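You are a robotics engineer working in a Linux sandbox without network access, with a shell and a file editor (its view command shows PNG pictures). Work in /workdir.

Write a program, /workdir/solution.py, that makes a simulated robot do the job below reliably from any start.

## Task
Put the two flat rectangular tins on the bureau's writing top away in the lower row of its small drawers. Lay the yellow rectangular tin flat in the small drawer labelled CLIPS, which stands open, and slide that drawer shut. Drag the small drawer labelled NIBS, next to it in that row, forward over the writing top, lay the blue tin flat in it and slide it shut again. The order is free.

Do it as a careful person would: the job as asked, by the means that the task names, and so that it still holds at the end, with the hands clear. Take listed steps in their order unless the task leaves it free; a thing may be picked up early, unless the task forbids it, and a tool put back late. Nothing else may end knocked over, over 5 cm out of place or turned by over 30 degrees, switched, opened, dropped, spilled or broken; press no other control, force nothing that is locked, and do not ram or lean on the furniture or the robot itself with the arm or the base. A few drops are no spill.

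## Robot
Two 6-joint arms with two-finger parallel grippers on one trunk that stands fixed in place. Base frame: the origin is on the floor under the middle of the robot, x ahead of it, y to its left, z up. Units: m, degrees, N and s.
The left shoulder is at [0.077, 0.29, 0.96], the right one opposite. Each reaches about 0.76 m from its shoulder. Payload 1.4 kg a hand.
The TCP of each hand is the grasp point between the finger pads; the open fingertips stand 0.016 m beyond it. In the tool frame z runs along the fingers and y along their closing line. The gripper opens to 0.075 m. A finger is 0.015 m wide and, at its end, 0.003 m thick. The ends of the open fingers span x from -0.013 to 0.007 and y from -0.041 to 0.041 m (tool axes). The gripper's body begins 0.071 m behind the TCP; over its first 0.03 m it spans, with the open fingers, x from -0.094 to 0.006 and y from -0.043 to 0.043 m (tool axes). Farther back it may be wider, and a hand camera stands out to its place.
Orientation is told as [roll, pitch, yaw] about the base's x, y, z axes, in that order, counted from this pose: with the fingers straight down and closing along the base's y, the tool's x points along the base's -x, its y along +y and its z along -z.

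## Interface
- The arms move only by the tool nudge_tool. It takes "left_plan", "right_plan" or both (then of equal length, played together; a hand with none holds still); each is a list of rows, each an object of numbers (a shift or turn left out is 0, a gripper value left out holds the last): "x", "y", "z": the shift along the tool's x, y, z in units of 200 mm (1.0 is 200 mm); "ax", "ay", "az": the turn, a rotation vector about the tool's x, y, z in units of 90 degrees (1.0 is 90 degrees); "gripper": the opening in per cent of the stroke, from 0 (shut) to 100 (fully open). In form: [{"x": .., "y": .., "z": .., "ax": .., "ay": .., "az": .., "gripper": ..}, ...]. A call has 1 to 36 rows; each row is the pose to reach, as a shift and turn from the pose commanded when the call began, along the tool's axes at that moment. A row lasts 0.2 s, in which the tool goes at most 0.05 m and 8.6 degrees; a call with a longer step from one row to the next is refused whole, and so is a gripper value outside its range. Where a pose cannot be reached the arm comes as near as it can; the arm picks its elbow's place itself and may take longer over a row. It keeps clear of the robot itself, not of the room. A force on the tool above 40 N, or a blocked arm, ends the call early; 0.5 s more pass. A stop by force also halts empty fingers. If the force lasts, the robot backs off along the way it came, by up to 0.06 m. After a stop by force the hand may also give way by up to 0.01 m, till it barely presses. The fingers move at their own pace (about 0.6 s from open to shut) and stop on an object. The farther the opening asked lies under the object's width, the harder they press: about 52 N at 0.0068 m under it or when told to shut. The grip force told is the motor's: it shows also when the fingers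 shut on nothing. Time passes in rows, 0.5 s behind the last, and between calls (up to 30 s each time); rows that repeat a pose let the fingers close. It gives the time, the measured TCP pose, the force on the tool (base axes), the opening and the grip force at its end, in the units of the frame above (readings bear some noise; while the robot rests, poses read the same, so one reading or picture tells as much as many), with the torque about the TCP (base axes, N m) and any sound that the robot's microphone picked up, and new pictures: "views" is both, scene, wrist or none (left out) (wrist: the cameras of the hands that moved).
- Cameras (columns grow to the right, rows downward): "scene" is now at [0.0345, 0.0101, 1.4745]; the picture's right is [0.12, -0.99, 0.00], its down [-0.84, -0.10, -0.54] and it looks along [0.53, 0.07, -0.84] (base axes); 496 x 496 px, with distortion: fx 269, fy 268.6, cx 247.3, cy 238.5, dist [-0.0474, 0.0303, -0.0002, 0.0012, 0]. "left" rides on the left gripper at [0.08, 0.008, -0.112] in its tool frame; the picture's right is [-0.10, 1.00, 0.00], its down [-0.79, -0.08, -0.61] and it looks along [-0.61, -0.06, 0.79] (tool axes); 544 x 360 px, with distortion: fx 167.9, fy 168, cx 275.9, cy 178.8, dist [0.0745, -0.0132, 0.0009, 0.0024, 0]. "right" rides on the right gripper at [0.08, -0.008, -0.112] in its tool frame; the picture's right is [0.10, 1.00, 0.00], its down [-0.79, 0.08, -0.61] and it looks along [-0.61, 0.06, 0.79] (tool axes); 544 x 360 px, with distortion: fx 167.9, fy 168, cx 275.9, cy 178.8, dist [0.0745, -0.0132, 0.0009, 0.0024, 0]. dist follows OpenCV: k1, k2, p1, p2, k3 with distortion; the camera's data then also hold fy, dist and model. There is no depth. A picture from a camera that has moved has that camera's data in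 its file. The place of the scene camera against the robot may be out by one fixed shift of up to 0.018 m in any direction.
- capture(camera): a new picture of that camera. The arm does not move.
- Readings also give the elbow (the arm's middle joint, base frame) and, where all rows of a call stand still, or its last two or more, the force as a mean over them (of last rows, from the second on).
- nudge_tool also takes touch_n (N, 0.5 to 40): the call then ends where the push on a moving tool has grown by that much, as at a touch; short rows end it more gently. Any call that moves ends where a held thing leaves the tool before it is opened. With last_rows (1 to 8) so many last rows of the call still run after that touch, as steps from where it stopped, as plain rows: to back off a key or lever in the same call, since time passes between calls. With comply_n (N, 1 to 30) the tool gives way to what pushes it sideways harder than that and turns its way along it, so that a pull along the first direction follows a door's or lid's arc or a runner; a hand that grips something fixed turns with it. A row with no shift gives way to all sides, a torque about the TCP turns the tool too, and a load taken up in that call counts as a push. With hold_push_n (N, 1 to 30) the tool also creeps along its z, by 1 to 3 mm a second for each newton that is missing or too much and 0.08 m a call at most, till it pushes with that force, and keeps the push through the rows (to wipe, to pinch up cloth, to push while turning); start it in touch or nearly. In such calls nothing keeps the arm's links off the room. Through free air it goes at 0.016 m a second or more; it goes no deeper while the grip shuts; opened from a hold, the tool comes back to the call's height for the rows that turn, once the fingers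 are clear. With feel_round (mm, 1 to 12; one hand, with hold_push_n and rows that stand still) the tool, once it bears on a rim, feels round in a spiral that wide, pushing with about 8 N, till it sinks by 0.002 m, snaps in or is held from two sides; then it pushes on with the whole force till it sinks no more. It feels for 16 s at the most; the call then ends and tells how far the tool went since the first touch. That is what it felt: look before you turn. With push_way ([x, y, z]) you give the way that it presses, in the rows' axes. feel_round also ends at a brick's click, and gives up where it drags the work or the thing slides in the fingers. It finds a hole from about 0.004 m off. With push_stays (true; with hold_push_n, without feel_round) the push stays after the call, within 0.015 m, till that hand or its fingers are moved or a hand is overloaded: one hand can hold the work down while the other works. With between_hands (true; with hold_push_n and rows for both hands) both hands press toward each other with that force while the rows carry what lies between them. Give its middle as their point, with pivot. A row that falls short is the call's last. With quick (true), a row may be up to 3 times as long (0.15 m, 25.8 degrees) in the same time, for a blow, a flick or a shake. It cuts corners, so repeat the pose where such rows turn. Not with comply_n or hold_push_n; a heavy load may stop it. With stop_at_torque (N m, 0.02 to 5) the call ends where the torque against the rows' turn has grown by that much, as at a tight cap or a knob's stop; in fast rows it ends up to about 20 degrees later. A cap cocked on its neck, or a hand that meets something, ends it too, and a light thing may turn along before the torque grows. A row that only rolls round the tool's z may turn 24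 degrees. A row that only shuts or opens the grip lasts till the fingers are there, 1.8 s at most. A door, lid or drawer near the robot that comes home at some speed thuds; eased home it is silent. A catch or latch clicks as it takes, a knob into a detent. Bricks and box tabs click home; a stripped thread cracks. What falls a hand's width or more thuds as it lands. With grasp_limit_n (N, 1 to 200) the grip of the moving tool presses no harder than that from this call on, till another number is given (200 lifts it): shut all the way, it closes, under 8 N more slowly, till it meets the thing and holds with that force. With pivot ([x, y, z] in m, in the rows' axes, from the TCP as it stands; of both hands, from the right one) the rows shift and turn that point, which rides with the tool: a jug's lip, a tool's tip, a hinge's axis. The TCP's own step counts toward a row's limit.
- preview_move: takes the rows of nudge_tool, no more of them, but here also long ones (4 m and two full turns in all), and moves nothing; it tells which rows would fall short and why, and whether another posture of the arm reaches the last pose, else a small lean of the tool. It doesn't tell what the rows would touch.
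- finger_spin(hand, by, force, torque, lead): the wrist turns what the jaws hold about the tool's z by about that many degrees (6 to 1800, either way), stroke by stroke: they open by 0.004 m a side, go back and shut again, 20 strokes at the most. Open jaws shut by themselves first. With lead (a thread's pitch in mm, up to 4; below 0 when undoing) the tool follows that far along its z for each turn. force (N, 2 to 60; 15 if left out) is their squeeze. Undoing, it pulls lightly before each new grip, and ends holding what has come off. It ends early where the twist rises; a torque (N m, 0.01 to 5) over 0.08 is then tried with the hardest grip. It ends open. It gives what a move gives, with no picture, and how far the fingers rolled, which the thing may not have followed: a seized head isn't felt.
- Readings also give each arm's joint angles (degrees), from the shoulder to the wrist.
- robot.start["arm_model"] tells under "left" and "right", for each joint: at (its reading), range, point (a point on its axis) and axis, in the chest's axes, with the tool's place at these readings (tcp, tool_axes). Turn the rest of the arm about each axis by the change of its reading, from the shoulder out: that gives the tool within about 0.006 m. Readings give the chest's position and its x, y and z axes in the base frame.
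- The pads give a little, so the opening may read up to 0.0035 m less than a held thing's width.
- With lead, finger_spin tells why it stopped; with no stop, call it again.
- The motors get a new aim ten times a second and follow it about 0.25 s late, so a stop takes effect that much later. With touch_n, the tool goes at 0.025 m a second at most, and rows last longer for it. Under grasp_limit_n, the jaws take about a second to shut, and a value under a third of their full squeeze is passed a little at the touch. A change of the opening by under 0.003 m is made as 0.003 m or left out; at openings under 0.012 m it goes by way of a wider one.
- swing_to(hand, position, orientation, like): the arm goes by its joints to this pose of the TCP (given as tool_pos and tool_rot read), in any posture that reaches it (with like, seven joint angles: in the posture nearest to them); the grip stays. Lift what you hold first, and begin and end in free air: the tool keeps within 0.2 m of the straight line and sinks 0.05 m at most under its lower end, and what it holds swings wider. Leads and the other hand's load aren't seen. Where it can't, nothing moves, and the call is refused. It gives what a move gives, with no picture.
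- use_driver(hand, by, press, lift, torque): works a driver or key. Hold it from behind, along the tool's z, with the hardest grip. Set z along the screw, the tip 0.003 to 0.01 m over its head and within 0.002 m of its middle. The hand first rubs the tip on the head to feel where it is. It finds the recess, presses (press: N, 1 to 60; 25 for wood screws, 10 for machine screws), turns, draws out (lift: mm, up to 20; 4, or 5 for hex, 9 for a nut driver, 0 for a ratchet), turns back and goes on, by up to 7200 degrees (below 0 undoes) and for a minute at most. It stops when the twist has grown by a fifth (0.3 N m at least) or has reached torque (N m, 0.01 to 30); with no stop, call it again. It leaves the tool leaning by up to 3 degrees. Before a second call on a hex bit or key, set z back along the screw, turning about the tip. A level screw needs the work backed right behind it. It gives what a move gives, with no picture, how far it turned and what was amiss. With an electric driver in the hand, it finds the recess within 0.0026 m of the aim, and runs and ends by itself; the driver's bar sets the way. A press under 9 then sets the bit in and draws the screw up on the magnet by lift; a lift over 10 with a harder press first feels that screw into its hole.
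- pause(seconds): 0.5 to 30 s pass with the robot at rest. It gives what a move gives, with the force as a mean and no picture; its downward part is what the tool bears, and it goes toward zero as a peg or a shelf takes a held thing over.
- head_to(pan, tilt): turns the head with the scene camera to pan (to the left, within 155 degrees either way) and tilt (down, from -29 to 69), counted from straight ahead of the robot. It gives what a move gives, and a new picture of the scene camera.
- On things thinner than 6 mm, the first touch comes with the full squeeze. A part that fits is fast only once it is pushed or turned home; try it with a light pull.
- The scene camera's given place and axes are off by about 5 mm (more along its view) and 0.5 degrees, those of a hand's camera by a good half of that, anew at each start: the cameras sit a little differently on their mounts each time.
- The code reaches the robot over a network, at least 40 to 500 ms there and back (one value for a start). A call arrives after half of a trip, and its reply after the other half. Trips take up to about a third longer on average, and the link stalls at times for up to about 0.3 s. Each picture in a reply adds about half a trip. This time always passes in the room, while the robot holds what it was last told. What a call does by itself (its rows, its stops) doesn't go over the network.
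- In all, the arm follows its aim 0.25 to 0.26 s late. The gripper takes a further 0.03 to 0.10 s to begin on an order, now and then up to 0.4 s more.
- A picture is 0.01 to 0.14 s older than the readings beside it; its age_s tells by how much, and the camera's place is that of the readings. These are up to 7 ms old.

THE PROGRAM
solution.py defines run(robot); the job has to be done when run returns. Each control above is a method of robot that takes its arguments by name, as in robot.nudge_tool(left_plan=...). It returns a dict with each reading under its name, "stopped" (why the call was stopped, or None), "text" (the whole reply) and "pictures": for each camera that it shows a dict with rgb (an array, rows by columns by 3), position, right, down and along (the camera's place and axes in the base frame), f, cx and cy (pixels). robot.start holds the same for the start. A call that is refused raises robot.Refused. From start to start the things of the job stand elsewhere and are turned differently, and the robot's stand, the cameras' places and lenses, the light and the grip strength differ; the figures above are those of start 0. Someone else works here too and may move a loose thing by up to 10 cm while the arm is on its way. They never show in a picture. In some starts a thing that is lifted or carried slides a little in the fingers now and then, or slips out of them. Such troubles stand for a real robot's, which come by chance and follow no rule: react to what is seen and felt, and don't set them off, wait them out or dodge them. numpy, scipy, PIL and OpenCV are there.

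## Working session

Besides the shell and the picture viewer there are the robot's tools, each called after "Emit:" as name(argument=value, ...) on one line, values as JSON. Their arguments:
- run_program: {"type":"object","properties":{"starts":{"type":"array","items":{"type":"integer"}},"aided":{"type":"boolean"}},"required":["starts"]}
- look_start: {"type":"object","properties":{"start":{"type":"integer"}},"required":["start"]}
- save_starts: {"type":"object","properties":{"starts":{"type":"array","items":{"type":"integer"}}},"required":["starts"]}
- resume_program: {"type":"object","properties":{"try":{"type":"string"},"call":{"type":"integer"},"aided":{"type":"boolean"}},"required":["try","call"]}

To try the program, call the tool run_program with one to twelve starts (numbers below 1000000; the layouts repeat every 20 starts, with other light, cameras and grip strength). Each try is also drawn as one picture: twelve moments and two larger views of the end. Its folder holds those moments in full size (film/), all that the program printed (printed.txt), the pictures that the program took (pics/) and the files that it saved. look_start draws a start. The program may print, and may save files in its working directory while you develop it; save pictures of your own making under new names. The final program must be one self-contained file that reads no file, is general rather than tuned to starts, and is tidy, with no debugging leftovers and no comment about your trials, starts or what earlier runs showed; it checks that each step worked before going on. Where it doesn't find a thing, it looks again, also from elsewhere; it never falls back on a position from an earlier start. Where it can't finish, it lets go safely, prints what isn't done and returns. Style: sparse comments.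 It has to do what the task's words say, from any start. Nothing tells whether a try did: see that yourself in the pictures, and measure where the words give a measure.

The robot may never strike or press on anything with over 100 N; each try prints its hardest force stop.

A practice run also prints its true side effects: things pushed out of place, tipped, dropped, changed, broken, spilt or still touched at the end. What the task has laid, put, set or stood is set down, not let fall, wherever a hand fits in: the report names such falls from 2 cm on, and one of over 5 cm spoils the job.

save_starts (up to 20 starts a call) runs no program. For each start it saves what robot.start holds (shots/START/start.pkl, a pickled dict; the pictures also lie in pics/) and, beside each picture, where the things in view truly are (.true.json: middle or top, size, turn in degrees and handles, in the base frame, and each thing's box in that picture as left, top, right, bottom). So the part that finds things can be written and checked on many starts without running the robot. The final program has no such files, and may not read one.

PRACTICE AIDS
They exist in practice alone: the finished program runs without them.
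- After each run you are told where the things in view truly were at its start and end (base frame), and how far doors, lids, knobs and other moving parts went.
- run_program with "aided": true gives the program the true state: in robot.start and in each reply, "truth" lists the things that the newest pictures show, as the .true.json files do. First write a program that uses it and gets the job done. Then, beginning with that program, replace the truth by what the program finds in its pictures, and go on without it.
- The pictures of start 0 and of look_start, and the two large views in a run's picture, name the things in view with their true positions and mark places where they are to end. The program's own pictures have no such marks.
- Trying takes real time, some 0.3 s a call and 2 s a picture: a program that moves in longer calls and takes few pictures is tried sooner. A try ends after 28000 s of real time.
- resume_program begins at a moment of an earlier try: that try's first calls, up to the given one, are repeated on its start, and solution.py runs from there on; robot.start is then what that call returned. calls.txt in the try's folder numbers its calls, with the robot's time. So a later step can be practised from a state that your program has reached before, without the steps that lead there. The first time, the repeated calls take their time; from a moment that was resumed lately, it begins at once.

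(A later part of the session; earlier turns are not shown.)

```bash
cd /workdir/dev; cat p3_arm.py p4_plan.py
```

```text
from p2_see import *  # BUILD-DROP


# ---------------------------------------------------------------- the arms

class Arm:
    """Moves one arm by its joints and keeps track of where its hand truly is."""

    def __init__(self, robot, name):
        self.robot, self.name, self.side = robot, name, 1 if name == "left" else -1
        self.note(robot.start)
        self.command = self.reading
        self.bureau = np.eye(4)
        self.forget()
        self.errors, self.held, self.width = self.steady, None, 0.0
        self.failed, self.shunned = [], []
        self.mount, self.mount_fit = inverse(self.reading) @ View(robot.start["pictures"][name]).T, 0.0
        self.told_mount = self.mount
        self.lens = self.masked(robot.start["pictures"][name])

    def forget(self):
        self.steady, self.located = np.zeros(10), False
        self.doubt = np.diag([1.0, 1.0, 1.2, 3.0, 3.0, 3.5, 0.016, 0.016, 0.0015, 0.8]) ** 2

    def fails_at(self, q):
        """A joint pose at which things go wrong twice is shunned from then on."""
        if any(abs(q - earlier).max() < 6 for earlier in self.failed):
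            self.shunned.append(q)
        self.failed.append(q)

    def note(self, reply):
        R = Rotation.from_euler("xyz", reply[self.name + "_tool_rot"], degrees=True).as_matrix()
        self.reading = pose(reply[self.name + "_tool_pos"], R @ FINGERS_DOWN)
        self.q = solve(self.side, self.reading)
        self.gap, self.angles = reply[self.name + "_finger_gap"], list(reply[self.name + "_joint angles"])

    def calibrate(self, picture):
        if self.mount_fit < 0.92 and self.gap > FULL_GAP - 0.001:
            mount, fit = fit_mount(View(picture), self.told_mount, self.side)
            if fit > self.mount_fit:
                self.mount, self.mount_fit = mount, fit

    def frame(self, errors):
        """The bureau's pose in the base frame; errors holds six joint offsets and four corrections of that pose."""
        return self.bureau @ pose(errors[..., 6:9], turn(2, errors[..., 9]))

    def tool(self, q=None):
        return inverse(self.frame(self.errors)) @ forward(self.side, (self.q if q is None else q) + self.errors[:6])

    def joints(self, T, least_elbow=ELBOW_STRAIGHT):
        return solve(self.side, self.frame(self.errors) @ T, least_elbow) - self.errors[:6]

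    def distance(self, point):
        return np.linalg.norm((apply(self.frame(self.errors), np.array([point]))[0] - shoulder(self.side))[:2])

    def friction(self, q):
        """How far the joints stay behind their command when they move."""
        reach = np.linalg.norm(forward(self.side, q)[:2, 3] - shoulder(self.side)[:2])
        return np.array([0.2, 0.05 + 0.9 * reach, 0.35, 0.3, 0.35, 0.3])

    def within_reach(self, T):
        return forward(self.side, np.clip(solve(self.side, T, 20), JOINT_LOW - (7, 7, 24, 3, 7, 4), JOINT_HIGH + 3))

    def send(self, poses, gap=None, **options):
        """Commands the poses row by row. Returns why the arm did not get through them, or None."""
        for first in range(0, len(poses), 36):
            part = self.within_reach(poses[first:first + 36])
            twists = to_twist(inverse(self.command) @ part) / ((0.2,) * 3 + (90,) * 3)
            rows = [dict(zip(("x", "y", "z", "ax", "ay", "az"), map(float, twist))) for twist in twists]
            if gap is not None:
                rows[0]["gripper"] = float(np.clip(100 * gap / FULL_GAP, 0, 100))
            reply = self.robot.nudge_tool(**{self.name + "_plan": rows}, views="none", **options)
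            self.note(reply)
            trace("send", self, reply)  # BUILD-DROP
            if reply["stopped"] or "out of reach" in reply["text"]:
                self.resync()
                return reply["stopped"] or "a pose was out of reach"
            self.command = part[-1]
        return None

    def resync(self):
        """Makes the commanded pose known again after a call has been cut short."""
        self.command = self.within_reach(self.reading)
        angles = Rotation.from_matrix(self.command[:3, :3] @ FINGERS_DOWN).as_euler("xyz", degrees=True)
        trace("  resync")  # BUILD-DROP
        with suppress(self.robot.Refused):
            self.note(self.robot.swing_to(hand=self.name, position=self.command[:3, 3].tolist(),
                                          orientation=angles.tolist(), like=self.angles))
            trace("  synced", (self.reading - self.command)[:3, 3] * 1000)  # BUILD-DROP

    def follow(self, path, step=0.025, gap=None, keep=False):
        """Goes through joint poses, at step metres a row, slowly at both ends. Returns why it was stopped.

        The command leads each joint by its friction, or with keep by as much as it does now.
        """
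        corners = np.vstack([self.q, path])
        fine = resample(corners, np.linspace(0, len(corners) - 1, 20 * len(corners)))
        poses = forward(self.side, fine)
        gone = np.maximum(travel(poses[:-1], poses[1:]), 0.004 * abs(np.diff(fine, axis=0)).max(1))
        gone = np.append(0, np.cumsum(gone + 1e-9))
        count = int(np.ceil(gone[-1] / step)) + 3
        pace = np.minimum(np.minimum(np.arange(1, count + 1) / 2, np.arange(count, 0, -1) / 3.5), 1)
        Q = resample(fine, np.interp(np.cumsum(pace) / pace.sum() * gone[-1], gone, np.arange(len(fine))))
        lead, turned, way, commands = solve(self.side, self.command) - self.q, self.q, np.zeros(6), []
        for q in np.vstack([Q, Q[-1], Q[-1]]):
            moves = abs(q - turned) > 0.06
            way, turned = np.where(moves, np.sign(q - turned), way), np.where(moves, q, turned)
            if not keep:
                lead = lead + np.clip(SAG + way * self.friction(q) - lead, -0.7, 0.7) * abs(way)
            commands.append(q + lead)
        stopped = self.send(forward(self.side, np.array(commands)), gap)
        trace("follow", self, Q[-1], way)  # BUILD-DROP
        return stopped

    def settle(self, goal, within, tries=3):
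        for _ in range(tries):
            miss = to_twist(inverse(self.reading) @ forward(self.side, goal))
            if np.linalg.norm(miss * (1, 1, 1, 0.001, 0.001, 0.001)) < within:
                break
            stopped = self.send(line(self.command, self.command @ from_twist(0.85 * miss), 3)[[0, 1, 2, 2]])
            trace("follow", self, goal, np.zeros(6))  # BUILD-DROP
            if stopped:
                return stopped
        return None

    def press(self, length, force):
        """Creeps into the bureau, or out of it if length is below zero, until the force has grown by so much."""
        steps = np.cumsum(np.linspace(0.0008, 0.0026, 36))
        steps = np.copysign(steps[steps < abs(length)], length)
        self.send(shifted(self.command, steps[:, None] * self.frame(self.errors)[:3, 0]), touch_n=force)
        trace("follow", self, self.q, np.zeros(6))  # BUILD-DROP

    def relax(self):
        """Stops pulling or pushing."""
        self.send(line(self.command, forward(self.side, self.q + SAG), 5))

    def grip(self, gap, force=30):
        return self.send(self.command[None], gap, grasp_limit_n=force)

    def picture(self):
        """A picture from the hand's camera, taken at rest."""
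        for _ in range(3):
            reply = self.robot.capture(camera=self.name)
            picture = reply["pictures"][self.name]
            if np.linalg.norm((self.reading @ self.told_mount)[:3, 3] - picture["position"]) < 0.003:
                break
            trace("  still moving")  # BUILD-DROP
            self.note(self.robot.pause(seconds=0.5))
        trace("capture", self, reply)  # BUILD-DROP
        return self.masked(picture)

    def masked(self, picture):
        self.calibrate(picture)
        view = View(picture)
        blank_out(view, [apply(inverse(self.mount), part) for part in hand_outline(self.gap)], 3)
        return view

    def correct(self, view, edges, screens):
        """Improves the joint offsets and the bureau's pose from the edges of the labels in view.

        The offsets are a steady part plus some play that differs from look to look.
        """
        camera = self.tool() @ self.mount
        edges = edges[:, ~hidden(camera[:3, 3], edges[0], screens)]
        if view.shows(view.pixels(apply(inverse(camera), edges[0]))).sum() < 15:
            return False

        def to_camera(p):
            return inverse(forward(self.side, self.q + p[..., :6]) @ self.mount) @ self.frame(p)

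        prior = self.doubt + np.diag(PLAY ** 2)
        root, image = np.linalg.cholesky(prior), view.paper(1.0)

        def score(z):
            T = to_camera(self.steady + z @ root.T)
            contrast, seen = contrast_along(view, image, apply(T, 2 * edges[0] - edges[2]), apply(T, edges[2]))
            return (np.clip(contrast, -30, 30) * seen).sum(1) - 12 * (z ** 2).sum(1)

        def fit(seed):
            first = self.steady + search(score, np.ones(10), 600 if self.located else 2000, 7, seed) @ root.T
            return fit_edges(view, view.paper(), lambda p: apply(to_camera(p), edges),
                             self.steady, prior, (4, 3, 2, 2), 6, first, 0.001)

        errors, doubt, agree = max(map(fit, range(1 if self.located else 4)), key=lambda result: result[2].sum())
        seen = view.shows(view.pixels(apply(to_camera(errors), edges[0]))).sum()
        trace("correct", self, errors, agree.sum(), seen)  # BUILD-DROP
        if self.held is None and seen > 35 and agree.sum() < 0.22 * seen:
            self.forget()
        if agree.sum() < max(15, 0.5 * seen) or not (self.located or spans_all_labels(edges[0, agree])):
            return False
        gain = self.doubt @ np.linalg.inv(prior)
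        self.errors, self.steady = errors, self.steady + gain @ (errors - self.steady)
        self.doubt, self.located = self.doubt - gain @ (prior - doubt) @ gain.T, True
        return True
from p3_arm import *  # BUILD-DROP


# ---------------------------------------------------------------- planning

class Desk:
    """What is known of the drawers and the tins, in the bureau's frame."""

    def __init__(self):
        self.slid = {"CLIPS": TRAVEL, "NIBS": 0.0}
        self.unsure = set()
        self.tins = {}

    def changed(self, **slid):
        other = Desk()
        other.slid, other.tins = {**self.slid, **slid}, dict(self.tins)
        return other

    def labels(self):
        """The edges of the labels whose places are known."""
        edges = label_edges(list(self.slid.values())).reshape(3, 8, -1, 3)
        return np.delete(edges, [i for i, name in enumerate(self.slid) if name in self.unsure], 1).reshape(3, -1, 3)

    def drawers(self, without=None):
        return [box for name, slid in self.slid.items() if name != without for box in drawer_boxes(name, slid)]

    def screens(self, without=None):
        return self.drawers(without) + CABINET_BOXES[:3]

    def floors(self):
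        return [DESK_BOX] + [(-slid, 0.05, COLUMN[name] - 0.07, COLUMN[name] + 0.07, TOP, FLOOR)
                             for name, slid in self.slid.items()]

    def obstacles(self, without=None):
        boxes = CABINET_BOXES + self.drawers(without) + [OTHER_THINGS_BOX]
        for colour, tin in self.tins.items():
            if colour != without:
                corners = apply(tin, TIN_POINTS)
                boxes.append(tuple(np.c_[corners.min(0), corners.max(0)].ravel()))
        return boxes


def clearance(arm, q, desk, gap, held=None, without=None, may_rest=False):
    """The least room round the arm; with may_rest, fingers and tin may touch what they would stand on."""
    T, joints = links(arm.side, q + arm.errors[:6])
    to_bureau = inverse(arm.frame(arm.errors))
    obstacles, floors = desk.obstacles(without), desk.floors()
    tips = finger_points(gap) if held is None else np.vstack([finger_points(gap), apply(held, TIN_POINTS)])
    room = box_distance(apply(to_bureau @ T, tips), obstacles if may_rest else obstacles + floors).min(-1)
    for middles, radii in ((apply(T, HAND_BALLS[0]), HAND_BALLS[1] + 0.003), arm_balls(joints)):
        room = np.minimum(room, (box_distance(apply(to_bureau, middles), obstacles + floors) - radii).min(-1))
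    limits = [room, 0.03 + 0.01 * (joint_room(q) - 3),
              box_distance(apply(T, np.vstack([tips[::12], HAND_BALLS[0][-14:]])), ROBOT_BOXES).min(-1) - 0.03,
              box_distance(apply(forward(arm.side, q), GUARD_MIDDLE), [PLATE_BOX], 0.2)[..., 0] - GUARD_RADIUS]
    return np.min(limits + [0.002 * (abs(q - shunned).max(-1) - 10) for shunned in arm.shunned], 0)


def evolve(score, spread, count, rounds, seed=0):
    """The best parameters near zero, by differential evolution."""
    rng = np.random.default_rng(seed)
    pool = rng.normal(size=(2 * count, len(spread))) * spread
    pool[0] = 0
    scores = score(pool)
    for _ in range(rounds):
        order = np.argsort(-scores)[:count]
        pool, scores = pool[order], scores[order]
        good, a, b = (pool[rng.integers(n, size=count)] for n in (count // 6, count, count))
        trial = pool + rng.uniform(0.4, 0.9, (count, 1)) * (good - pool + a - b)
        results = score(trial)
        pool[results > scores], scores = trial[results > scores], np.maximum(scores, results)
    return pool[np.argmax(scores)]


def reach_yaw(arm, point):
    """The direction from the arm's shoulder to a point, in the bureau's frame."""
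    way = np.asarray(point) - apply(inverse(arm.frame(arm.errors)), shoulder(arm.side)[None])[0]
    return np.degrees(np.arctan2(way[1], way[0]))


def route(arm, desk, goal, gap, held=None, without=None, margin=0.02):
    """Joint poses that lead to goal, clear of everything, or None."""
    ends = np.array([arm.q, goal])
    T = arm.tool(ends)
    end_room = clearance(arm, ends, desk, gap, held, without)
    at = np.r_[np.arange(8) / 8, 1 + np.arange(18) / 18, 2 + np.arange(9) / 8]

    def corners(p):
        vias = np.clip(arm.joints(nudged(T, p.reshape(-1, 2, 4))), np.minimum(JOINT_LOW, ends.min(0)), JOINT_HIGH)
        return np.stack([ends[0] + 0 * vias[:, 0], vias[:, 0], vias[:, 1], goal + 0 * vias[:, 0]], 1)

    def lack(p):
        Q = resample(corners(p), at)
        tools = arm.tool(Q)
        gone = np.pad(np.cumsum(np.linalg.norm(np.diff(tools[..., :3, 3], axis=1), axis=-1), 1), ((0, 0), (1, 0)))
        wanted = np.minimum(np.minimum(end_room[0] + 0.2 * gone, end_room[1] + 0.2 * (gone[:, -1:] - gone)), margin)
        room, cost = clearance(arm, Q, desk, gap, held, without), gone[:, -1]
        if held is not None:
            # A tin is carried over the writing top, away from its edges.
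            x, y, _ = np.moveaxis((tools @ held)[..., :3, 3], -1, 0)
            cost = cost + 10 * (np.maximum(TOP_X[0] + 0.05 - x, 0) + np.maximum(y - TOP_Y[1] + 0.05, 0)).mean(1)
        return np.maximum(wanted - room, 0), cost, room.min(1)

    def score(p):
        short, cost, _ = lack(p + lift)
        return -(20 * short.max(1) + 40 * short.mean(1) + cost)

    if lack(np.zeros(8))[0].max() < 0.002:
        return goal[None]
    for seed, height in enumerate((0.03, 0.08, 0.14)):
        lift = np.array([-0.5 * height * (held is None), 0, height, 0] * 2)
        p = evolve(score, np.array([0.025, 0.02, 0.03, 6] * 2), 24, 12, seed) + lift
        if lack(p)[2][0] > min(end_room.min(), 0.5 * margin) - 0.003:
            return corners(p)[0, 1:]
    return None


def lookout(arm, desk, probes, margin, seed):
    """A joint pose from which the hand's camera sees the probes from above, and the labels."""
    rng = np.random.default_rng(seed)
    places = rng.uniform((-0.42, -0.15, 0.86), (-0.05, 0.26, 1.06), (4000, 3))
    yaw = np.clip(reach_yaw(arm, probes.mean(0)), -45, 45)
    T = tool_pose(places, *rng.uniform((5, yaw - 45, -80), (70, yaw + 45, 80), (4000, 3)).T)
    q = arm.joints(T)
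    q = q[joint_room(q) > 8][:1200]
    q = q[clearance(arm, q, desk, FULL_GAP) > margin]
    if not len(q):
        raise Failure("the %s hand has no place to look from" % arm.name)
    camera = arm.tool(q) @ arm.mount

    def sight(points, facing):
        seen = arm.lens.shows(arm.lens.pixels(apply(inverse(camera), points)))
        seen &= ~hidden(camera[:, :3, 3], points, desk.screens())
        return (seen * np.sqrt(np.minimum(detail(camera, points, facing) / 10, 1))).mean(1)

    labels = sight(desk.labels()[0, ::5], np.array([-1.0, 0, 0]))
    score = sight(probes, UP) + np.minimum(labels, 0.4) - 0.0012 * abs(q - arm.q).max(1)
    return q[np.argmax(score + rng.normal(0, 0.08 * min(seed, 1), len(q)))]


def grasp(side, tilt, along):
    """The tool's pose on a flat tin, in its frame: heading along side quarter turns, tips just off the top."""
    T = tool_pose(np.zeros(3), tilt, 90.0 * np.asarray(side))
    corner = turn(2, 90.0 * np.asarray(side))[..., 0] * np.asarray(along)[..., None] + (0.001 - TIN_HALF[2]) * UP
    return shifted(T, corner - T[..., :3, :3] @ (0.007, 0, 0.016))


def grip_width(side):
    return 2 * TIN_HALF[1 - side % 2]


def open_width(side):
    return min(grip_width(side) + 0.022, FULL_GAP)


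def backed(T, height):
    """Drawn back along the fingers until it is so much higher."""
    return shifted(T, T[..., :3, 2] * (height / np.minimum(T[..., 2:3, 2], -0.5)))


def lifted(arm, desk, T):
    """The joint pose with a held tin a little above T: straight above it where there is room."""
    q = arm.joints(np.stack([shifted(T, 0.022 * UP), backed(T, 0.022)]), JOINT_LOW[2] + 2)
    return q[np.argmax(np.minimum(clearance(arm, q, desk, arm.gap, arm.held, may_rest=True), 0.005))]


def grasp_room(arm, desk, colour, T, side):
    """The clearance of grasp poses together with the way down to them."""
    q = arm.joints(np.stack([backed(T, h) for h in (0, 0.02, HOVER)]))
    room = np.where(joint_room(q).min(0) > 2, 1.0, -1.0)
    if (room > 0).any():
        room[room > 0] = clearance(arm, q[:, room > 0], desk, open_width(side), without=colour, may_rest=True).min(0)
    return room


def grasps(arm, desk, colour, tin):
    """All (side, tilt, along, clearance) with which the arm can take a tin."""
    found = []
    for side in range(4):
        tilt, along = grid(np.arange(5, 55, 5.0), FAR_END[side % 2] - np.array([0, 0.01, 0.02, 0.028]))
        room = grasp_room(arm, desk, colour, tin @ grasp(side, tilt, along), side)
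        found += [(side, t, a, r) for t, a, r in zip(tilt, along, room) if r > 0.003]
    return found


def laying(arm, desk, name, held, width):
    """The tool's pose that brings a held tin lowest into a drawer, and how far its middle then still has to sink."""
    aim = np.array([-0.045, COLUMN[name], 0])
    yaw = np.clip(reach_yaw(arm, aim), -25, 25)
    lowest = np.vstack([apply(held, TIN_POINTS), finger_points(width)[::12]])

    def joints(p):
        T = tool_pose(aim + np.clip(p[..., :3], -0.04, 0.04) * (1, 1, 0), 55 + p[..., 3], yaw + p[..., 4], p[..., 5])
        T = shifted(T, (FLOOR - apply(T, lowest)[..., 2].min(-1) + np.maximum(p[..., 2], 0))[..., None] * UP)
        return arm.joints(T, 31)

    def cost(p):
        q = joints(p)
        T = arm.tool(q)
        tin = T @ held
        corners, room = apply(tin, TIN_POINTS), clearance(arm, q, desk, width + RELEASE, held, may_rest=True)
        outside = np.maximum(corners[..., 0].max(-1) + 0.018, 0) * 0.1
        outside += np.maximum(0.02 - desk.slid[name] - corners[..., 0].min(-1), 0)
        outside += np.maximum(abs(corners[..., 1] - COLUMN[name]).max(-1) - 0.057, 0)
        short = np.maximum(0.0045 - room, 0) + outside + 0.0003 * np.maximum(3 - joint_room(q), 0)
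        steep = 0.002 * np.maximum(np.degrees(np.arccos(np.minimum(abs(tin[..., 2, 2]), 1))) - 48, 0)
        sink, fall = tin[..., 2, 3] - FLOOR - TIN_HALF[2], corners[..., 2].min(-1) - FLOOR
        total = sink + 0.5 * fall + 6 * short + steep + 0.03 * abs(T[..., 2, 1]) - 0.1 * room
        return total, np.where((room > 0.002) & (outside < 0.003), sink, np.inf)

    p = evolve(lambda p: -cost(p)[0], np.array([0.014, 0.012, 0.015, 10, 10, 6]), 48, 50)
    return arm.tool(joints(p)), float(cost(p)[1])


def way_in(arm, desk, goal, held, width):
    """The tool's poses above the drawer and halfway down to goal."""
    def poses(p):
        middle, above = np.moveaxis(nudged(goal, p.reshape(-1, 2, 4)), 1, 0)
        rise = (RIM + 0.012 - apply(above @ held, TIN_POINTS)[..., 2].min(-1))[:, None] * UP
        return np.stack([shifted(above, rise), shifted(middle, rise / 2), goal + 0 * above], 1)

    spread = np.array([0.012, 0.005, 0.012, 6, 0.016, 0.008, 0, 9])

    def score(p):
        Q = resample(arm.joints(poses(p)), np.linspace(0, 1.9, 12))
        room = np.minimum(clearance(arm, Q, desk, width + RELEASE, held, may_rest=True), 0.016)
        tightest = np.minimum(room - np.linspace(0.004, 0, 12), 0.008).min(1)
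        return 3 * tightest + room.mean(1) - 0.0001 * ((p / (spread + 1e-9)) ** 2).sum(1)

    return poses(evolve(score, spread, 36, 25))[0, :2]


def on_knob(name, slid, p):
    """The tool pinching a knob, swung round its axis by p[0] and away from it by p[1]."""
    R = turn(0, p[..., 0]) @ tool_pose(np.zeros(3), 60 - p[..., 1], 0)[..., :3, :3] @ turn(0, np.clip(p[..., 2], -8, 8))
    return pose((-slid - 0.019, COLUMN[name], KNOB_Z) - R @ (-0.003, 0, 0.004), R)


def on_front(name, slid, p):
    """The shut fingertips against a drawer's front."""
    T = tool_pose(np.zeros(3), 60 + p[..., 2], p[..., 3], p[..., 4])
    tips = apply(T, finger_points(0))
    place = np.stack([-slid - tips[..., 0].max(-1), COLUMN[name] + np.clip(p[..., 0], -0.052, 0.052),
                      0.83 + np.clip(p[..., 1], -0.02, 0.02)], -1)
    return shifted(T, place - T[..., :3, 2] * (0, 0.016, 0.016))


def handling(arm, desk, name, hold, inmost):
    """The best parameters of hold (on_knob or on_front) for a drawer's travel, with their clearance and worth."""
    spread, gap = ((35, 10, 4), KNOB_GAP) if hold is on_knob else ((0.04, 0.01, 10, 20, 25), 0)

    def room(p):
        result = 1.0
        for slid in np.linspace(inmost, TRAVEL + 0.025, 5):
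            T = hold(name, slid, p)
            result = np.minimum(result, clearance(arm, arm.joints(T), desk, gap, without=name))
            parts = drawer_boxes(name, slid)[:1] if hold is on_knob else drawer_boxes(name, slid)[3:]
            tips = box_distance(apply(T, finger_points(gap)), parts).min(-1)
            result = np.minimum(result, tips + 0.008 * (hold is on_knob))
        return result

    def score(p):
        T = hold(name, inmost, p)
        ease = np.minimum(joint_room(arm.joints(T)), 20)
        return np.minimum(room(p), 0.015) + 0.0003 * ease + 0.015 * T[..., 0, 2]

    p = evolve(score, np.array(spread, float), 36, 16)
    return p, float(room(p)), float(score(p))


def sweep(name, p):
    """Boxes round all that passes low over the writing top when a drawer is pulled out by its knob."""
    T = on_knob(name, 0, p)
    middles = apply(T, np.vstack([finger_points(KNOB_GAP), HAND_BALLS[0]]))
    radii = np.append(np.zeros(len(middles) - len(HAND_BALLS[1])), HAND_BALLS[1])
    low = middles[:, 2] - radii < TOP + 0.024
    boxes = [(x - r - TRAVEL - 0.03, x + r, y - r, y + r, TOP, RIM) for (x, y, _), r in zip(middles[low], radii[low])]
    return boxes + [(-TRAVEL - 0.03, 0, COLUMN[name] - 0.075, COLUMN[name] + 0.075, TOP, RIM)]
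```

```bash
cd /workdir/dev; cat p5_job.py; cat ff.py; cat ed.py; cat build.py
```

```text
from p4_plan import *  # BUILD-DROP


# ---------------------------------------------------------------- the job

class Job:
    def __init__(self, robot):
        self.robot = robot
        self.arms = [Arm(robot, "left"), Arm(robot, "right")]
        self.desk = Desk()
        self.active = None
        self.loose = list(DRAWER_OF)
        self.left_open = list(COLUMN)
        self.taken = None
        self.missed = None
        self.sinks = {}
        self.looks = 0

    # ------------------------------------------------------------ moving and looking

    def find_bureau(self):
        for arm in self.arms:
            arm.follow([PARKED])
        pan = self.robot.start["head pan, tilt"][0]
        nearer = self.arms[0 if pan > 0 else 1]
        for count, swing in enumerate((0, 0, 0, -40, 40, -80, 80, -130, 130)):
            if count == 1:
                nearer.follow([PARKED + (60, 0, 0, 0, 0, 0)])
            reply = self.robot.head_to(pan=float(np.clip(pan + swing, -150, 150)), tilt=35.0 if count == 2 else 48.0)
            bureau, labels = find_bureau(View(reply["pictures"]["scene"]))
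            trace("bureau", bureau[:2, 3] * 1000, round(heading(bureau), 1), labels)  # BUILD-DROP
            if labels >= 4:
                for arm in self.arms:
                    arm.bureau = bureau
                self.active = nearer if count else None
                return
        raise Failure("the bureau was not found")

    def move(self, arm, q, gap=None, without=None, step=0.025):
        """Takes an arm through free air to a joint pose, with the other one parked."""
        if self.active not in (None, arm):
            self.move(self.active, PARKED, FULL_GAP)
        self.active = arm
        later = gap is not None and gap > arm.gap + 0.002 and clearance(arm, arm.q, self.desk, gap) < 0.008
        width, margin = arm.gap if later else max(gap or 0, arm.gap), 0.02 if arm.located else 0.04
        for count in range(4):
            goal = lookout(arm, self.desk, TOP_PROBES[0], 0.05, count) if count else q
            path = route(arm, self.desk, goal, width, arm.held, without, margin)
            if path is not None and count:
                trace("  detour")  # BUILD-DROP
                self.check(arm, arm.follow(path, step))
                path = route(arm, self.desk, q, width, arm.held, without, margin)
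            if path is not None:
                self.check(arm, arm.follow(path, step, None if later else gap))
                if later:
                    arm.grip(gap)
                return
        raise Setback("no free way for the %s arm" % arm.name)

    def reach(self, arm, T, step=0.01, within=0.0025):
        """Takes the tool straight to a pose nearby."""
        self.check(arm, arm.follow([arm.joints(T)], step))
        self.check(arm, arm.settle(arm.joints(T), within))

    def check(self, arm, stopped):
        if arm.held is not None:
            if stopped:
                arm.grip(0)
            if abs(arm.gap - arm.width) > 0.007:
                arm.held = None
                raise Setback("the tin slipped out of the fingers")
        if stopped:
            raise Setback(stopped)

    def look(self, arm):
        """Takes a picture and brings the hand's pose, the drawers and a carried tin up to date."""
        view, desk = arm.picture(), self.desk
        if arm.held is not None:
            self.see_held(arm, view, self.taken[0])
        if arm.correct(view, desk.labels(), desk.screens()):
            for name in COLUMN:
                slid = drawer_opening(view, arm.tool() @ arm.mount, name, desk.screens(name))
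                if slid is not None:
                    trace("  " + name, round(slid * 1000, 1))  # BUILD-DROP
                    desk.slid[name] = float(np.clip(slid, 0, TRAVEL))
                    desk.unsure.discard(name)
        trace("look", arm, desk)  # BUILD-DROP
        return view

    def see_held(self, arm, view, colour):
        """Notes where a carried tin is if it has plainly slid in the fingers."""
        tip = pose((0, 0, 0.01), np.eye(3))

        def held(p):
            return nudged(tip, p) @ inverse(tip) @ arm.held

        camera, screens = arm.tool() @ arm.mount, self.desk.screens()
        image, fits = tint(view, camera, colour), []
        for spread in ((0.0005, 0.0005, 0.0005, 0.5), (0.005, 0.001, 0.005, 15)):
            fits.append(fit_tin(view, image, camera, lambda p: arm.tool() @ held(p), np.array(spread), screens))
        (_, seen, stayed, _), (p, _, slid, _) = fits
        trace("  held", p * (1000, 1000, 1000, 1), round(seen, 2), round(stayed, 2), round(slid, 2))  # BUILD-DROP
        if seen > 0.6 and slid > max(stayed + 0.2, 0.75):
            arm.held = held(p)
        blank_out(view, [apply(inverse(arm.mount) @ arm.held, TIN_POINTS)], 5)

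    def spot(self, arm, view, colour):
        tin = find_tin(view, arm.tool() @ arm.mount, colour, self.desk.screens(), self.desk.tins.get(colour))
        trace("  spot", colour, None if tin is None else (tin[:2, 3] * 1000, round(heading(tin), 1)))  # BUILD-DROP
        if tin is not None:
            self.desk.tins[colour] = tin
        return tin

    def look_round(self, probes, tries, only=None):
        """Yields pictures of the probes from one place after another."""
        middle = probes.mean(0)
        arms = sorted(self.arms, key=lambda arm: arm.distance(middle) - 0.08 * (arm is self.active))
        arms = [only] if only else [arm for arm in arms if arm is arms[0] or arm.distance(middle) < 0.72]
        for count in range(tries):
            arm = arms[count // 2 % len(arms)]
            self.looks += 1
            margin = 0.03 if arm.located else 0.06
            self.move(arm, lookout(arm, self.desk, probes, margin, self.looks * (count > 0)), FULL_GAP)
            view = self.look(arm)
            if arm.located:
                yield arm, view

    def survey(self, colour):
        """Looks for a tin on the writing top."""
        self.desk.tins.pop(colour, None)
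        for probes, tries in zip(TOP_PROBES, (2, 4)):
            for arm, view in self.look_round(probes, tries):
                for other in self.loose:
                    self.spot(arm, view, other)
                if colour in self.desk.tins:
                    return True
        return False

    def ready(self, arm):
        """Lets an arm find its true pose before it works near anything."""
        if not arm.located and not any(self.look_round(TOP_PROBES[0], 4, arm)):
            raise Failure("the %s hand does not see the drawers" % arm.name)

    def measure(self, name):
        """How far a drawer stands out."""
        y, z = grid(COLUMN[name] + np.linspace(-0.045, 0.045, 5), LABEL_Z[0] + np.array([-0.01, 0.01]))
        views = self.look_round(np.c_[0 * y - self.desk.slid[name] - 0.003, y, z], 6)
        while name in self.desk.unsure:
            if next(views, None) is None:
                raise Failure("the label of the %s drawer is not seen" % name)
        return self.desk.slid[name]

    def in_drawer(self, colour):
        name = DRAWER_OF[colour]
        if self.measure(name) < 0.06:
            return False
        x, y = grid(np.linspace(-0.075, -0.035, 5), COLUMN[name] + np.linspace(-0.035, 0.035, 5))
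        for arm, view in self.look_round(np.c_[x, y, 0 * x + FLOOR + 2 * TIN_HALF[2]], 4):
            inside = lies_inside(view, arm.tool() @ arm.mount, colour, self.desk.drawers() + CABINET_BOXES)
            trace("  inside", inside)  # BUILD-DROP
            if inside:
                return True
        return False

    # ------------------------------------------------------------ choosing grasps

    def sink(self, arm, name, side, tilt, along):
        """How far the middle of a tin held that way has still to sink when its end meets the drawer's floor."""
        key = arm.name, name, side % 2, tilt, round(along, 4)
        if arm.distance((-0.05, COLUMN[name], FLOOR)) > 0.74:
            return np.inf
        if key not in self.sinks:
            bare = self.desk.changed(**{name: TRAVEL})
            bare.tins = {}
            sink = laying(arm, bare, name, inverse(grasp(side, tilt, along)), grip_width(side))[1]
            self.sinks[key] = sink if sink < MOST_SINK else np.inf
        return self.sinks[key]

    def best_grasp(self, colour):
        """The least sink, with its arm and grasp, for a tin where it lies now."""
        name, tin = DRAWER_OF[colour], self.desk.tins[colour]
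        desk, options = self.desk.changed(**{name: TRAVEL}), [(np.inf, np.inf, None, None)]
        for arm in self.arms:
            farthest = {}
            for side, tilt, along, room in grasps(arm, desk, colour, tin):
                if 10 <= tilt <= 40 and farthest.setdefault((side, tilt), along) == along:
                    sink = self.sink(arm, name, side, tilt, along)
                    ease = min(joint_room(arm.joints(tin @ grasp(side, tilt, along))), 14)
                    cost = sink + 0.003 * (side % 2) - 0.0004 * ease - 0.4 * min(room, 0.01)
                    options.append((cost, sink, arm, (side, tilt, along)))
        return min(options, key=lambda option: option[0])[1:]

    def places(self, colour, keep_free):
        """Poses for a tin on the free writing top, each with the sink that it promises."""
        name = DRAWER_OF[colour]
        desk = self.desk.changed(**{name: TRAVEL})
        x, y, yaw = grid(np.arange(-0.245, -0.16, 0.015), np.arange(-0.11, 0.2, 0.025), np.arange(-180, 180, 15.0))
        places = pose(np.c_[x, y, 0 * x + TOP + TIN_HALF[2]], turn(2, yaw))
        corners = apply(places, TIN_POINTS)
        free = box_distance(corners, desk.obstacles(colour)).min(1) > 0.025
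        free &= box_distance(corners, keep_free).min(1) > 0.015
        free &= (corners[..., 0].min(1) > TOP_X[0] + 0.012) & (corners[..., 1].max(1) < TOP_Y[1] - 0.025)
        places = places[free]
        # Where the way has to be cleared, any place is better than none.
        value = np.full(len(places), 2 * MOST_SINK if keep_free else np.inf)
        for arm in self.arms:
            for tilt in np.arange(10.0, 41, 5):
                sink = self.sink(arm, name, 0, tilt, FAR_END[0])
                for side in (0, 2):
                    T = places @ grasp(side, tilt, FAR_END[0])
                    # A place should do also if the tin ends up a little off.
                    ease = joint_room(arm.joints(T))
                    worth = sink + 0.001 * np.maximum(14 - ease, 0)
                    better = np.flatnonzero((value > worth) & (ease > 5))
                    better = better[grasp_room(arm, desk, colour, T[better], side) > 0.012]
                    value[better] = worth[better]
        return places[value < 1], value[value < 1]

    def best_place(self, colour, keep_free):
        """The least sink after setting the tin down elsewhere, with the arm, grasp and place for that."""
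        tin, (places, value) = self.desk.tins[colour], self.places(colour, keep_free)
        options = [(np.inf, np.inf, None, None, None)]
        for arm in self.arms if len(places) else ():
            found = grasps(arm, self.desk, colour, tin)
            for side in range(4):
                own = sorted((0.0001 * tilt + 0.15 * abs(along + 0.005) - 0.5 * min(room, 0.012), tilt, along)
                             for s, tilt, along, room in found if s == side)
                for cost, tilt, along in own[:1] + own[4::6]:
                    fits = grasp_room(arm, self.desk, colour, places @ grasp(side, tilt, along), side) > 0.008
                    cost += 0.004 * (side % 2) + 0.002 * (arm is not self.active)
                    total = np.where(fits, value + cost + 0.01 * travel(tin, places), np.inf)
                    best = np.argmin(total)
                    if fits[best]:
                        options.append((total[best], value[best], arm, (side, tilt, along), places[best]))
        return min(options, key=lambda option: option[0])[1:]

    def best_hold(self, name, hold, inmost, desk):
        """The arm and the parameters for pulling or pushing a drawer."""
        arms = [arm for arm in self.arms if arm.distance((-0.02 - inmost, COLUMN[name], KNOB_Z)) < 0.77]
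        options = [(*handling(arm, desk, name, hold, inmost), arm) for arm in arms]
        trace("hold", [(o[0], round(o[1] * 1000, 1), o[3].name) for o in options])  # BUILD-DROP
        options = [option for option in options if option[1] > 0.0005]
        if not options:
            raise Failure("the %s drawer is out of reach" % name)
        p, _, _, arm = max(options, key=lambda option: option[2] + 0.002 * (option[3] is self.active))
        return arm, p

    # ------------------------------------------------------------ tins

    def pick(self, arm, colour, grip):
        self.ready(arm)
        planned, gap = self.desk.tins[colour], open_width(grip[0])
        self.move(arm, arm.joints(backed(planned @ grasp(*grip), HOVER)), gap, colour)
        try:
            planned = self.aim(arm, colour, planned, 0.02, True)
            self.reach(arm, backed(planned @ grasp(*grip), 0.018), within=0.004)
            planned = self.aim(arm, colour, planned, 0.012)
            self.reach(arm, planned @ grasp(*grip))
            planned = self.aim(arm, colour, planned, 0.012)
            self.check(arm, arm.settle(arm.joints(planned @ grasp(*grip)), 0.005))
            arm.grip(0)
            arm.width = grip_width(grip[0]) - 0.001
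            trace("  gripped", arm.gap)  # BUILD-DROP
            if abs(arm.gap - arm.width) > 0.004:
                raise Setback("the fingers did not close on the tin")
        except Setback:
            arm.grip(gap)
            arm.follow([arm.joints(backed(arm.tool(), 0.025))], 0.012)
            raise
        held = inverse(arm.tool()) @ planned
        arm.held = inverse(grasp(*grip))
        arm.held[[0, 2], 3] = held[[0, 2], 3]
        self.taken = colour, grip, planned
        del self.desk.tins[colour]
        self.check(arm, arm.follow([lifted(arm, self.desk, arm.tool())], 0.01))
        self.look(arm)

    def aim(self, arm, colour, planned, leeway, first=False):
        """The pose of the tin that is about to be taken, after another look at it."""
        tin = self.spot(arm, self.look(arm), colour)
        if tin is None:
            # A tin that has been found again where it was missed before is just hard to see from here.
            if first and (self.missed is None or np.linalg.norm((self.missed - planned)[:3, 3]) > 0.008):
                self.missed = self.desk.tins.pop(colour)
                raise Setback("the tin is not seen where it lay")
            return planned
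        turned = (heading(tin) - heading(planned) + 90) % 180 - 90
        if np.linalg.norm((tin - planned)[:3, 3]) > leeway or abs(turned) > 24:
            raise Setback("the tin lies elsewhere now")
        return pose(tin[:3, 3], turn(2, heading(planned) + turned / 3))

    def set_down(self, arm, place):
        colour, grip, _ = self.taken
        T = place @ grasp(*grip)
        self.move(arm, lifted(arm, self.desk, T), step=0.02)
        self.look(arm)
        up = (T @ arm.held)[:3, 2]
        lean = np.clip(np.degrees(np.arctan2(np.cross(up, UP) @ T[:3, 1], up[2])), -15, 15)
        T = nudged(T, np.array([0, 0, 0, -lean]))
        lowest = apply(T, np.vstack([apply(arm.held, TIN_POINTS), finger_points(arm.width)]))[:, 2].min()
        T = shifted(T, (TOP - 0.001 - lowest) * UP)
        self.reach(arm, T, 0.008, 0.006)
        self.desk.tins[colour] = place
        arm.held = None
        arm.grip(open_width(grip[0]))
        self.check(arm, arm.follow([arm.joints(backed(T, HOVER))], 0.012))
        self.spot(arm, self.look(arm), colour)

    def lay(self, arm, name):
        """Lowers the carried tin into a drawer and lets go of it there."""
        planned = goal = None
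        for _ in range(6):
            if planned is not arm.held or joint_room(arm.joints(goal)) < -1:
                planned = arm.held
                goal, sink = laying(arm, self.desk, name, planned, arm.width)
                trace("laying", goal[:3, 3] * 1000, round(sink * 1000, 1))  # BUILD-DROP
                if sink > MOST_SINK + 0.007:
                    break
                above, middle = way_in(arm, self.desk, goal, planned, arm.width)
                self.move(arm, arm.joints(above), step=0.02)
                self.look(arm)
                continue
            try:
                self.check(arm, arm.settle(arm.joints(above), 0.004))
                self.reach(arm, middle, 0.008, 0.004)
                self.look(arm)
                self.check(arm, arm.settle(arm.joints(middle), 0.003))
                self.check(arm, arm.follow([arm.joints(goal)], 0.008))
                if (arm.tool() - goal)[2, 3] > 0.003:
                    self.check(arm, arm.settle(arm.joints(goal), 0.003, 1))
                miss = (arm.tool() - goal)[:3, 3]
                trace("release", miss * 1000, (arm.tool() @ arm.held)[:3, 3] * 1000)  # BUILD-DROP
                if miss[2] < 0.012 and np.linalg.norm(miss[:2]) < 0.012:
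                    arm.held = None
                    arm.grip(arm.gap + RELEASE)
                    return
            finally:
                arm.follow(arm.joints(np.stack([middle, above]))[int(arm.tool()[2, 3] > middle[2, 3]):], 0.012)
            self.check(arm, None)
            self.look(arm)
        raise Setback("the tin cannot be brought down in the drawer")

    # ------------------------------------------------------------ drawers

    def slide(self, arm, name, poses, start, end, force):
        """Moves a drawer with the tool, in stages that make up for the arm's give; with a force, on to its stop."""
        pulls = end > start
        self.desk.unsure.add(name)
        try:
            for count, slid in enumerate(np.linspace(start, end, 2 + int(abs(end - start) / 0.026))[1:]):
                stopped = arm.follow([arm.joints(poses(slid))], 0.008, keep=count > 0)
                if pulls and arm.gap < 0.007:
                    raise Setback("the knob slipped out of the fingers")
                self.check(arm, stopped)
            if force:
                arm.press(-0.032 if pulls else 0.062, force)
        finally:
            slid = float(np.clip(poses(0)[0, 3] - arm.tool()[0, 3], 0, TRAVEL))
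            self.desk.slid[name] = slid if pulls else min(slid, self.desk.slid[name])
            arm.relax()

    def pull(self, arm, name, p, force):
        self.ready(arm)
        T = on_knob(name, self.desk.slid[name], p)
        self.move(arm, arm.joints(shifted(T, -0.04 * T[:3, 2])), KNOB_GAP)
        try:
            for back in (0.02, 0):
                self.look(arm)
                T = on_knob(name, self.desk.slid[name], p)
                self.reach(arm, shifted(T, -back * T[:3, 2]), 0.008, 0.004 if back else 0.0025)
            arm.grip(0, 45)
            trace("  knob", arm.gap)  # BUILD-DROP
            if not 0.007 < arm.gap < 0.026:
                raise Setback("the fingers did not close on the knob")
            start = self.desk.slid[name]
            self.slide(arm, name, lambda slid: on_knob(name, slid, p), start, max(TRAVEL - 0.006, start + 0.001), force)
        finally:
            arm.grip(KNOB_GAP, 45)
            T = on_knob(name, self.desk.slid[name], p)
            arm.follow([arm.joints(shifted(T, -0.035 * T[:3, 2]), JOINT_LOW[2] + 2)], 0.012)
        self.look(arm)

    def push(self, name, end, force=None):
        arm, p = self.best_hold(name, on_front, 0 if force else end, self.desk)
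        self.ready(arm)
        self.move(arm, arm.joints(on_front(name, self.desk.slid[name] + 0.022, p)), 0.0)
        self.look(arm)
        try:
            self.slide(arm, name, lambda slid: on_front(name, slid, p), self.desk.slid[name] + 0.022, end, force)
        finally:
            arm.follow([arm.joints(on_front(name, self.desk.slid[name] + 0.035, p))], 0.012)
        self.look(arm)

    def shut(self, name):
        for force in (10, 17, 24, 30, None):
            with suppress(Setback):
                if self.measure(name) < 0.002:
                    self.left_open.remove(name)
                    return
                if force:
                    self.push(name, 0.004, force)
        raise Failure("the %s drawer does not shut" % name)

    # ------------------------------------------------------------ the whole

    def put_away(self, colour):
        """Gets a tin into its drawer step by step, starting afresh after each setback."""
        name, moves, pulls, pushed, laid = DRAWER_OF[colour], 0, 0, False, False
        self.desk.tins.pop(colour, None)
        for _ in range(20):
            try:
                self.put_back()
                if laid and self.in_drawer(colour):
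                    return
                if colour not in self.desk.tins and not self.survey(colour):
                    if self.in_drawer(colour):
                        return
                    if laid:
                        print("The %s tin was let go in the %s drawer, but is not seen lying flat." % (colour, name))
                        return
                    raise Failure("the %s tin is not seen" % colour)
                laid, slid = False, self.measure(name)
                is_open, keep_free = slid > TRAVEL - (0.004 if pulls < 2 else 0.01), []
                if not is_open:
                    bare = self.desk.changed()
                    del bare.tins[colour]
                    puller, hold = self.best_hold(name, on_knob, slid, bare)
                    keep_free = sweep(name, hold)
                blocks = box_distance(apply(self.desk.tins[colour], TIN_POINTS), keep_free).min() < 0.005
                sink, arm, grip = self.best_grasp(colour)
                trace("direct", colour, round(sink * 1000, 1), arm and arm.name, grip, blocks)  # BUILD-DROP
                if blocks or sink > (0.027 if moves < 2 else MOST_SINK):
                    better, mover, first_grip, place = self.best_place(colour, keep_free)
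                    trace("staged", round(better * 1000, 1), mover and mover.name, first_grip, place is not None and (place[:2, 3] * 1000, round(heading(place))))  # BUILD-DROP
                    if better < (np.inf if blocks else sink - 0.006):
                        self.pick(mover, colour, first_grip)
                        self.set_down(mover, place)
                        moves += 1
                        continue
                if blocks:
                    raise Failure("the %s tin lies in the way of its drawer and cannot be taken there" % colour)
                if is_open and sink == np.inf:
                    if pushed:
                        raise Failure("the %s tin cannot be taken where it lies" % colour)
                    # The open drawer may keep the hand from the tin.
                    pushed = True
                    self.push(name, 0.04)
                elif not is_open:
                    pulls += 1
                    self.pull(puller, name, hold, min(5 * pulls ** 2, 25))
                else:
                    self.pick(arm, colour, grip)
                    self.lay(arm, name)
                    laid = True
            except Setback as setback:  # BUILD-DROP
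                trace("SETBACK", setback)  # BUILD-DROP
            except Setback:
                continue
        raise Failure("the %s tin went wrong too often" % colour)

    def put_back(self):
        if self.active is not None and self.active.held is not None:
            self.set_down(self.active, self.taken[2])

    def attempt(self, step, *arguments):
        try:
            step(*arguments)
        except (Failure, ValueError, self.robot.Refused) as failure:
            trace("FAILURE", failure)  # BUILD-DROP
            print("Trouble:", failure)
            return False
        return True

    def let_go(self, arm):
        """Lowers a carried tin onto whatever is under it and opens the fingers there."""
        tin = apply(arm.tool() @ arm.held, TIN_POINTS)
        arm.follow([arm.joints(shifted(arm.tool(), (TOP - tin[:, 2].min()) * UP))], 0.008)
        arm.held = None
        arm.grip(arm.gap + RELEASE)

    def withdraw(self):
        """Frees the hand that has worked last and takes it away from the bureau."""
        arm = self.active
        if arm is None:
            return
        if not any(self.attempt(self.put_back) for _ in range(2)) and arm.held is not None:
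            self.attempt(self.let_go, arm)
        any(self.attempt(self.move, arm, PARKED, FULL_GAP) for _ in range(3))

    def run(self):
        if self.attempt(self.find_bureau):
            # What fails at first may work once the other tin is out of the way.
            for colour in 2 * list(DRAWER_OF):
                if colour in self.loose and self.attempt(self.put_away, colour):
                    self.loose.remove(colour)
                    self.desk.tins.pop(colour, None)
                if colour not in self.loose and DRAWER_OF[colour] in self.left_open:
                    self.attempt(self.shut, DRAWER_OF[colour])
            self.withdraw()
        for colour, name in DRAWER_OF.items():
            if colour in self.loose:
                print("Not done: the %s tin is not seen lying in the %s drawer." % (colour, name))
            if name in self.left_open and (self.desk.slid[name] > 0.002 or name in self.desk.unsure):
                print("Not done: the %s drawer is not shut." % name)


def run(robot):
    Job(robot).run()
from rep import *
import time
F=pickle.load(open('/tmp/firsts.pkl','rb'))
scale=float(sys.argv[1]); reps=int(sys.argv[2]); rng=np.random.default_rng(1)
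sd=np.array([.6,.3,.4,2.2,2.2,2.8,.012,.012,.0007,.4])*scale
res=[];t0=time.time()
for run,first,last in F:
    for name,n in first.items():
        a,d,v=load(run,n); true=a.errors.copy(); T0=a.tool(); s=''
        if (run,n)==('025_start103',20):
            a.forget(); a.errors=a.steady; print('103:',a.correct(v,d.labels(),d.screens()),a.errors*([1]*6+[1000]*3+[1])); continue
        for r in range(reps):
            a.forget(); a.steady=true*(r>0)+(r>0)*rng.normal(size=10)*sd; a.errors=a.steady
            ok=a.correct(v,d.labels(),d.screens())
            e=np.linalg.norm((a.tool()-T0)[:3,3])
            c='-' if not ok else '.' if e<0.012 else 'X(%d)'%(e*1000); s+=c; res.append(c[0])
        print(run,name,n,s,end=' | ')
print(); print({c:res.count(c) for c in set(res)},(time.time()-t0)/len(res))
def sub(f,a,b):
    s=open(f).read(); assert s.count(a)==1,(f,s.count(a),a); open(f,'w').write(s.replace(a,b))
def cut(f,a,b,new):
    s=open(f).read(); i=s.index(a); j=len(s) if b is None else s.index(b,i); open(f,'w').write(s[:i]+new+s[j:])
import sys,re
final='final' in sys.argv
out=[]
for f in ('p1_model','p2_see','p3_arm','p4_plan','p5_job'):
    for l in open(f'/workdir/dev/{f}.py'):
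        if 'BUILD-DROP' in l:
            if final or l.startswith('from p'): continue
            if l.startswith('from tracing'):
                l=open('/workdir/dev/tracing.py').read().replace('ON=[False]','ON=[True]').replace('    import p1_model as m\n','')+'\n'
        out.append(l)
s=''.join(out)
s=re.sub(r'\n{4,}','\n\n\n',s)
open('/workdir/solution.py','w').write(s)
compile(s,'s','exec'); print(len(s.split('\n')),'lines')
```

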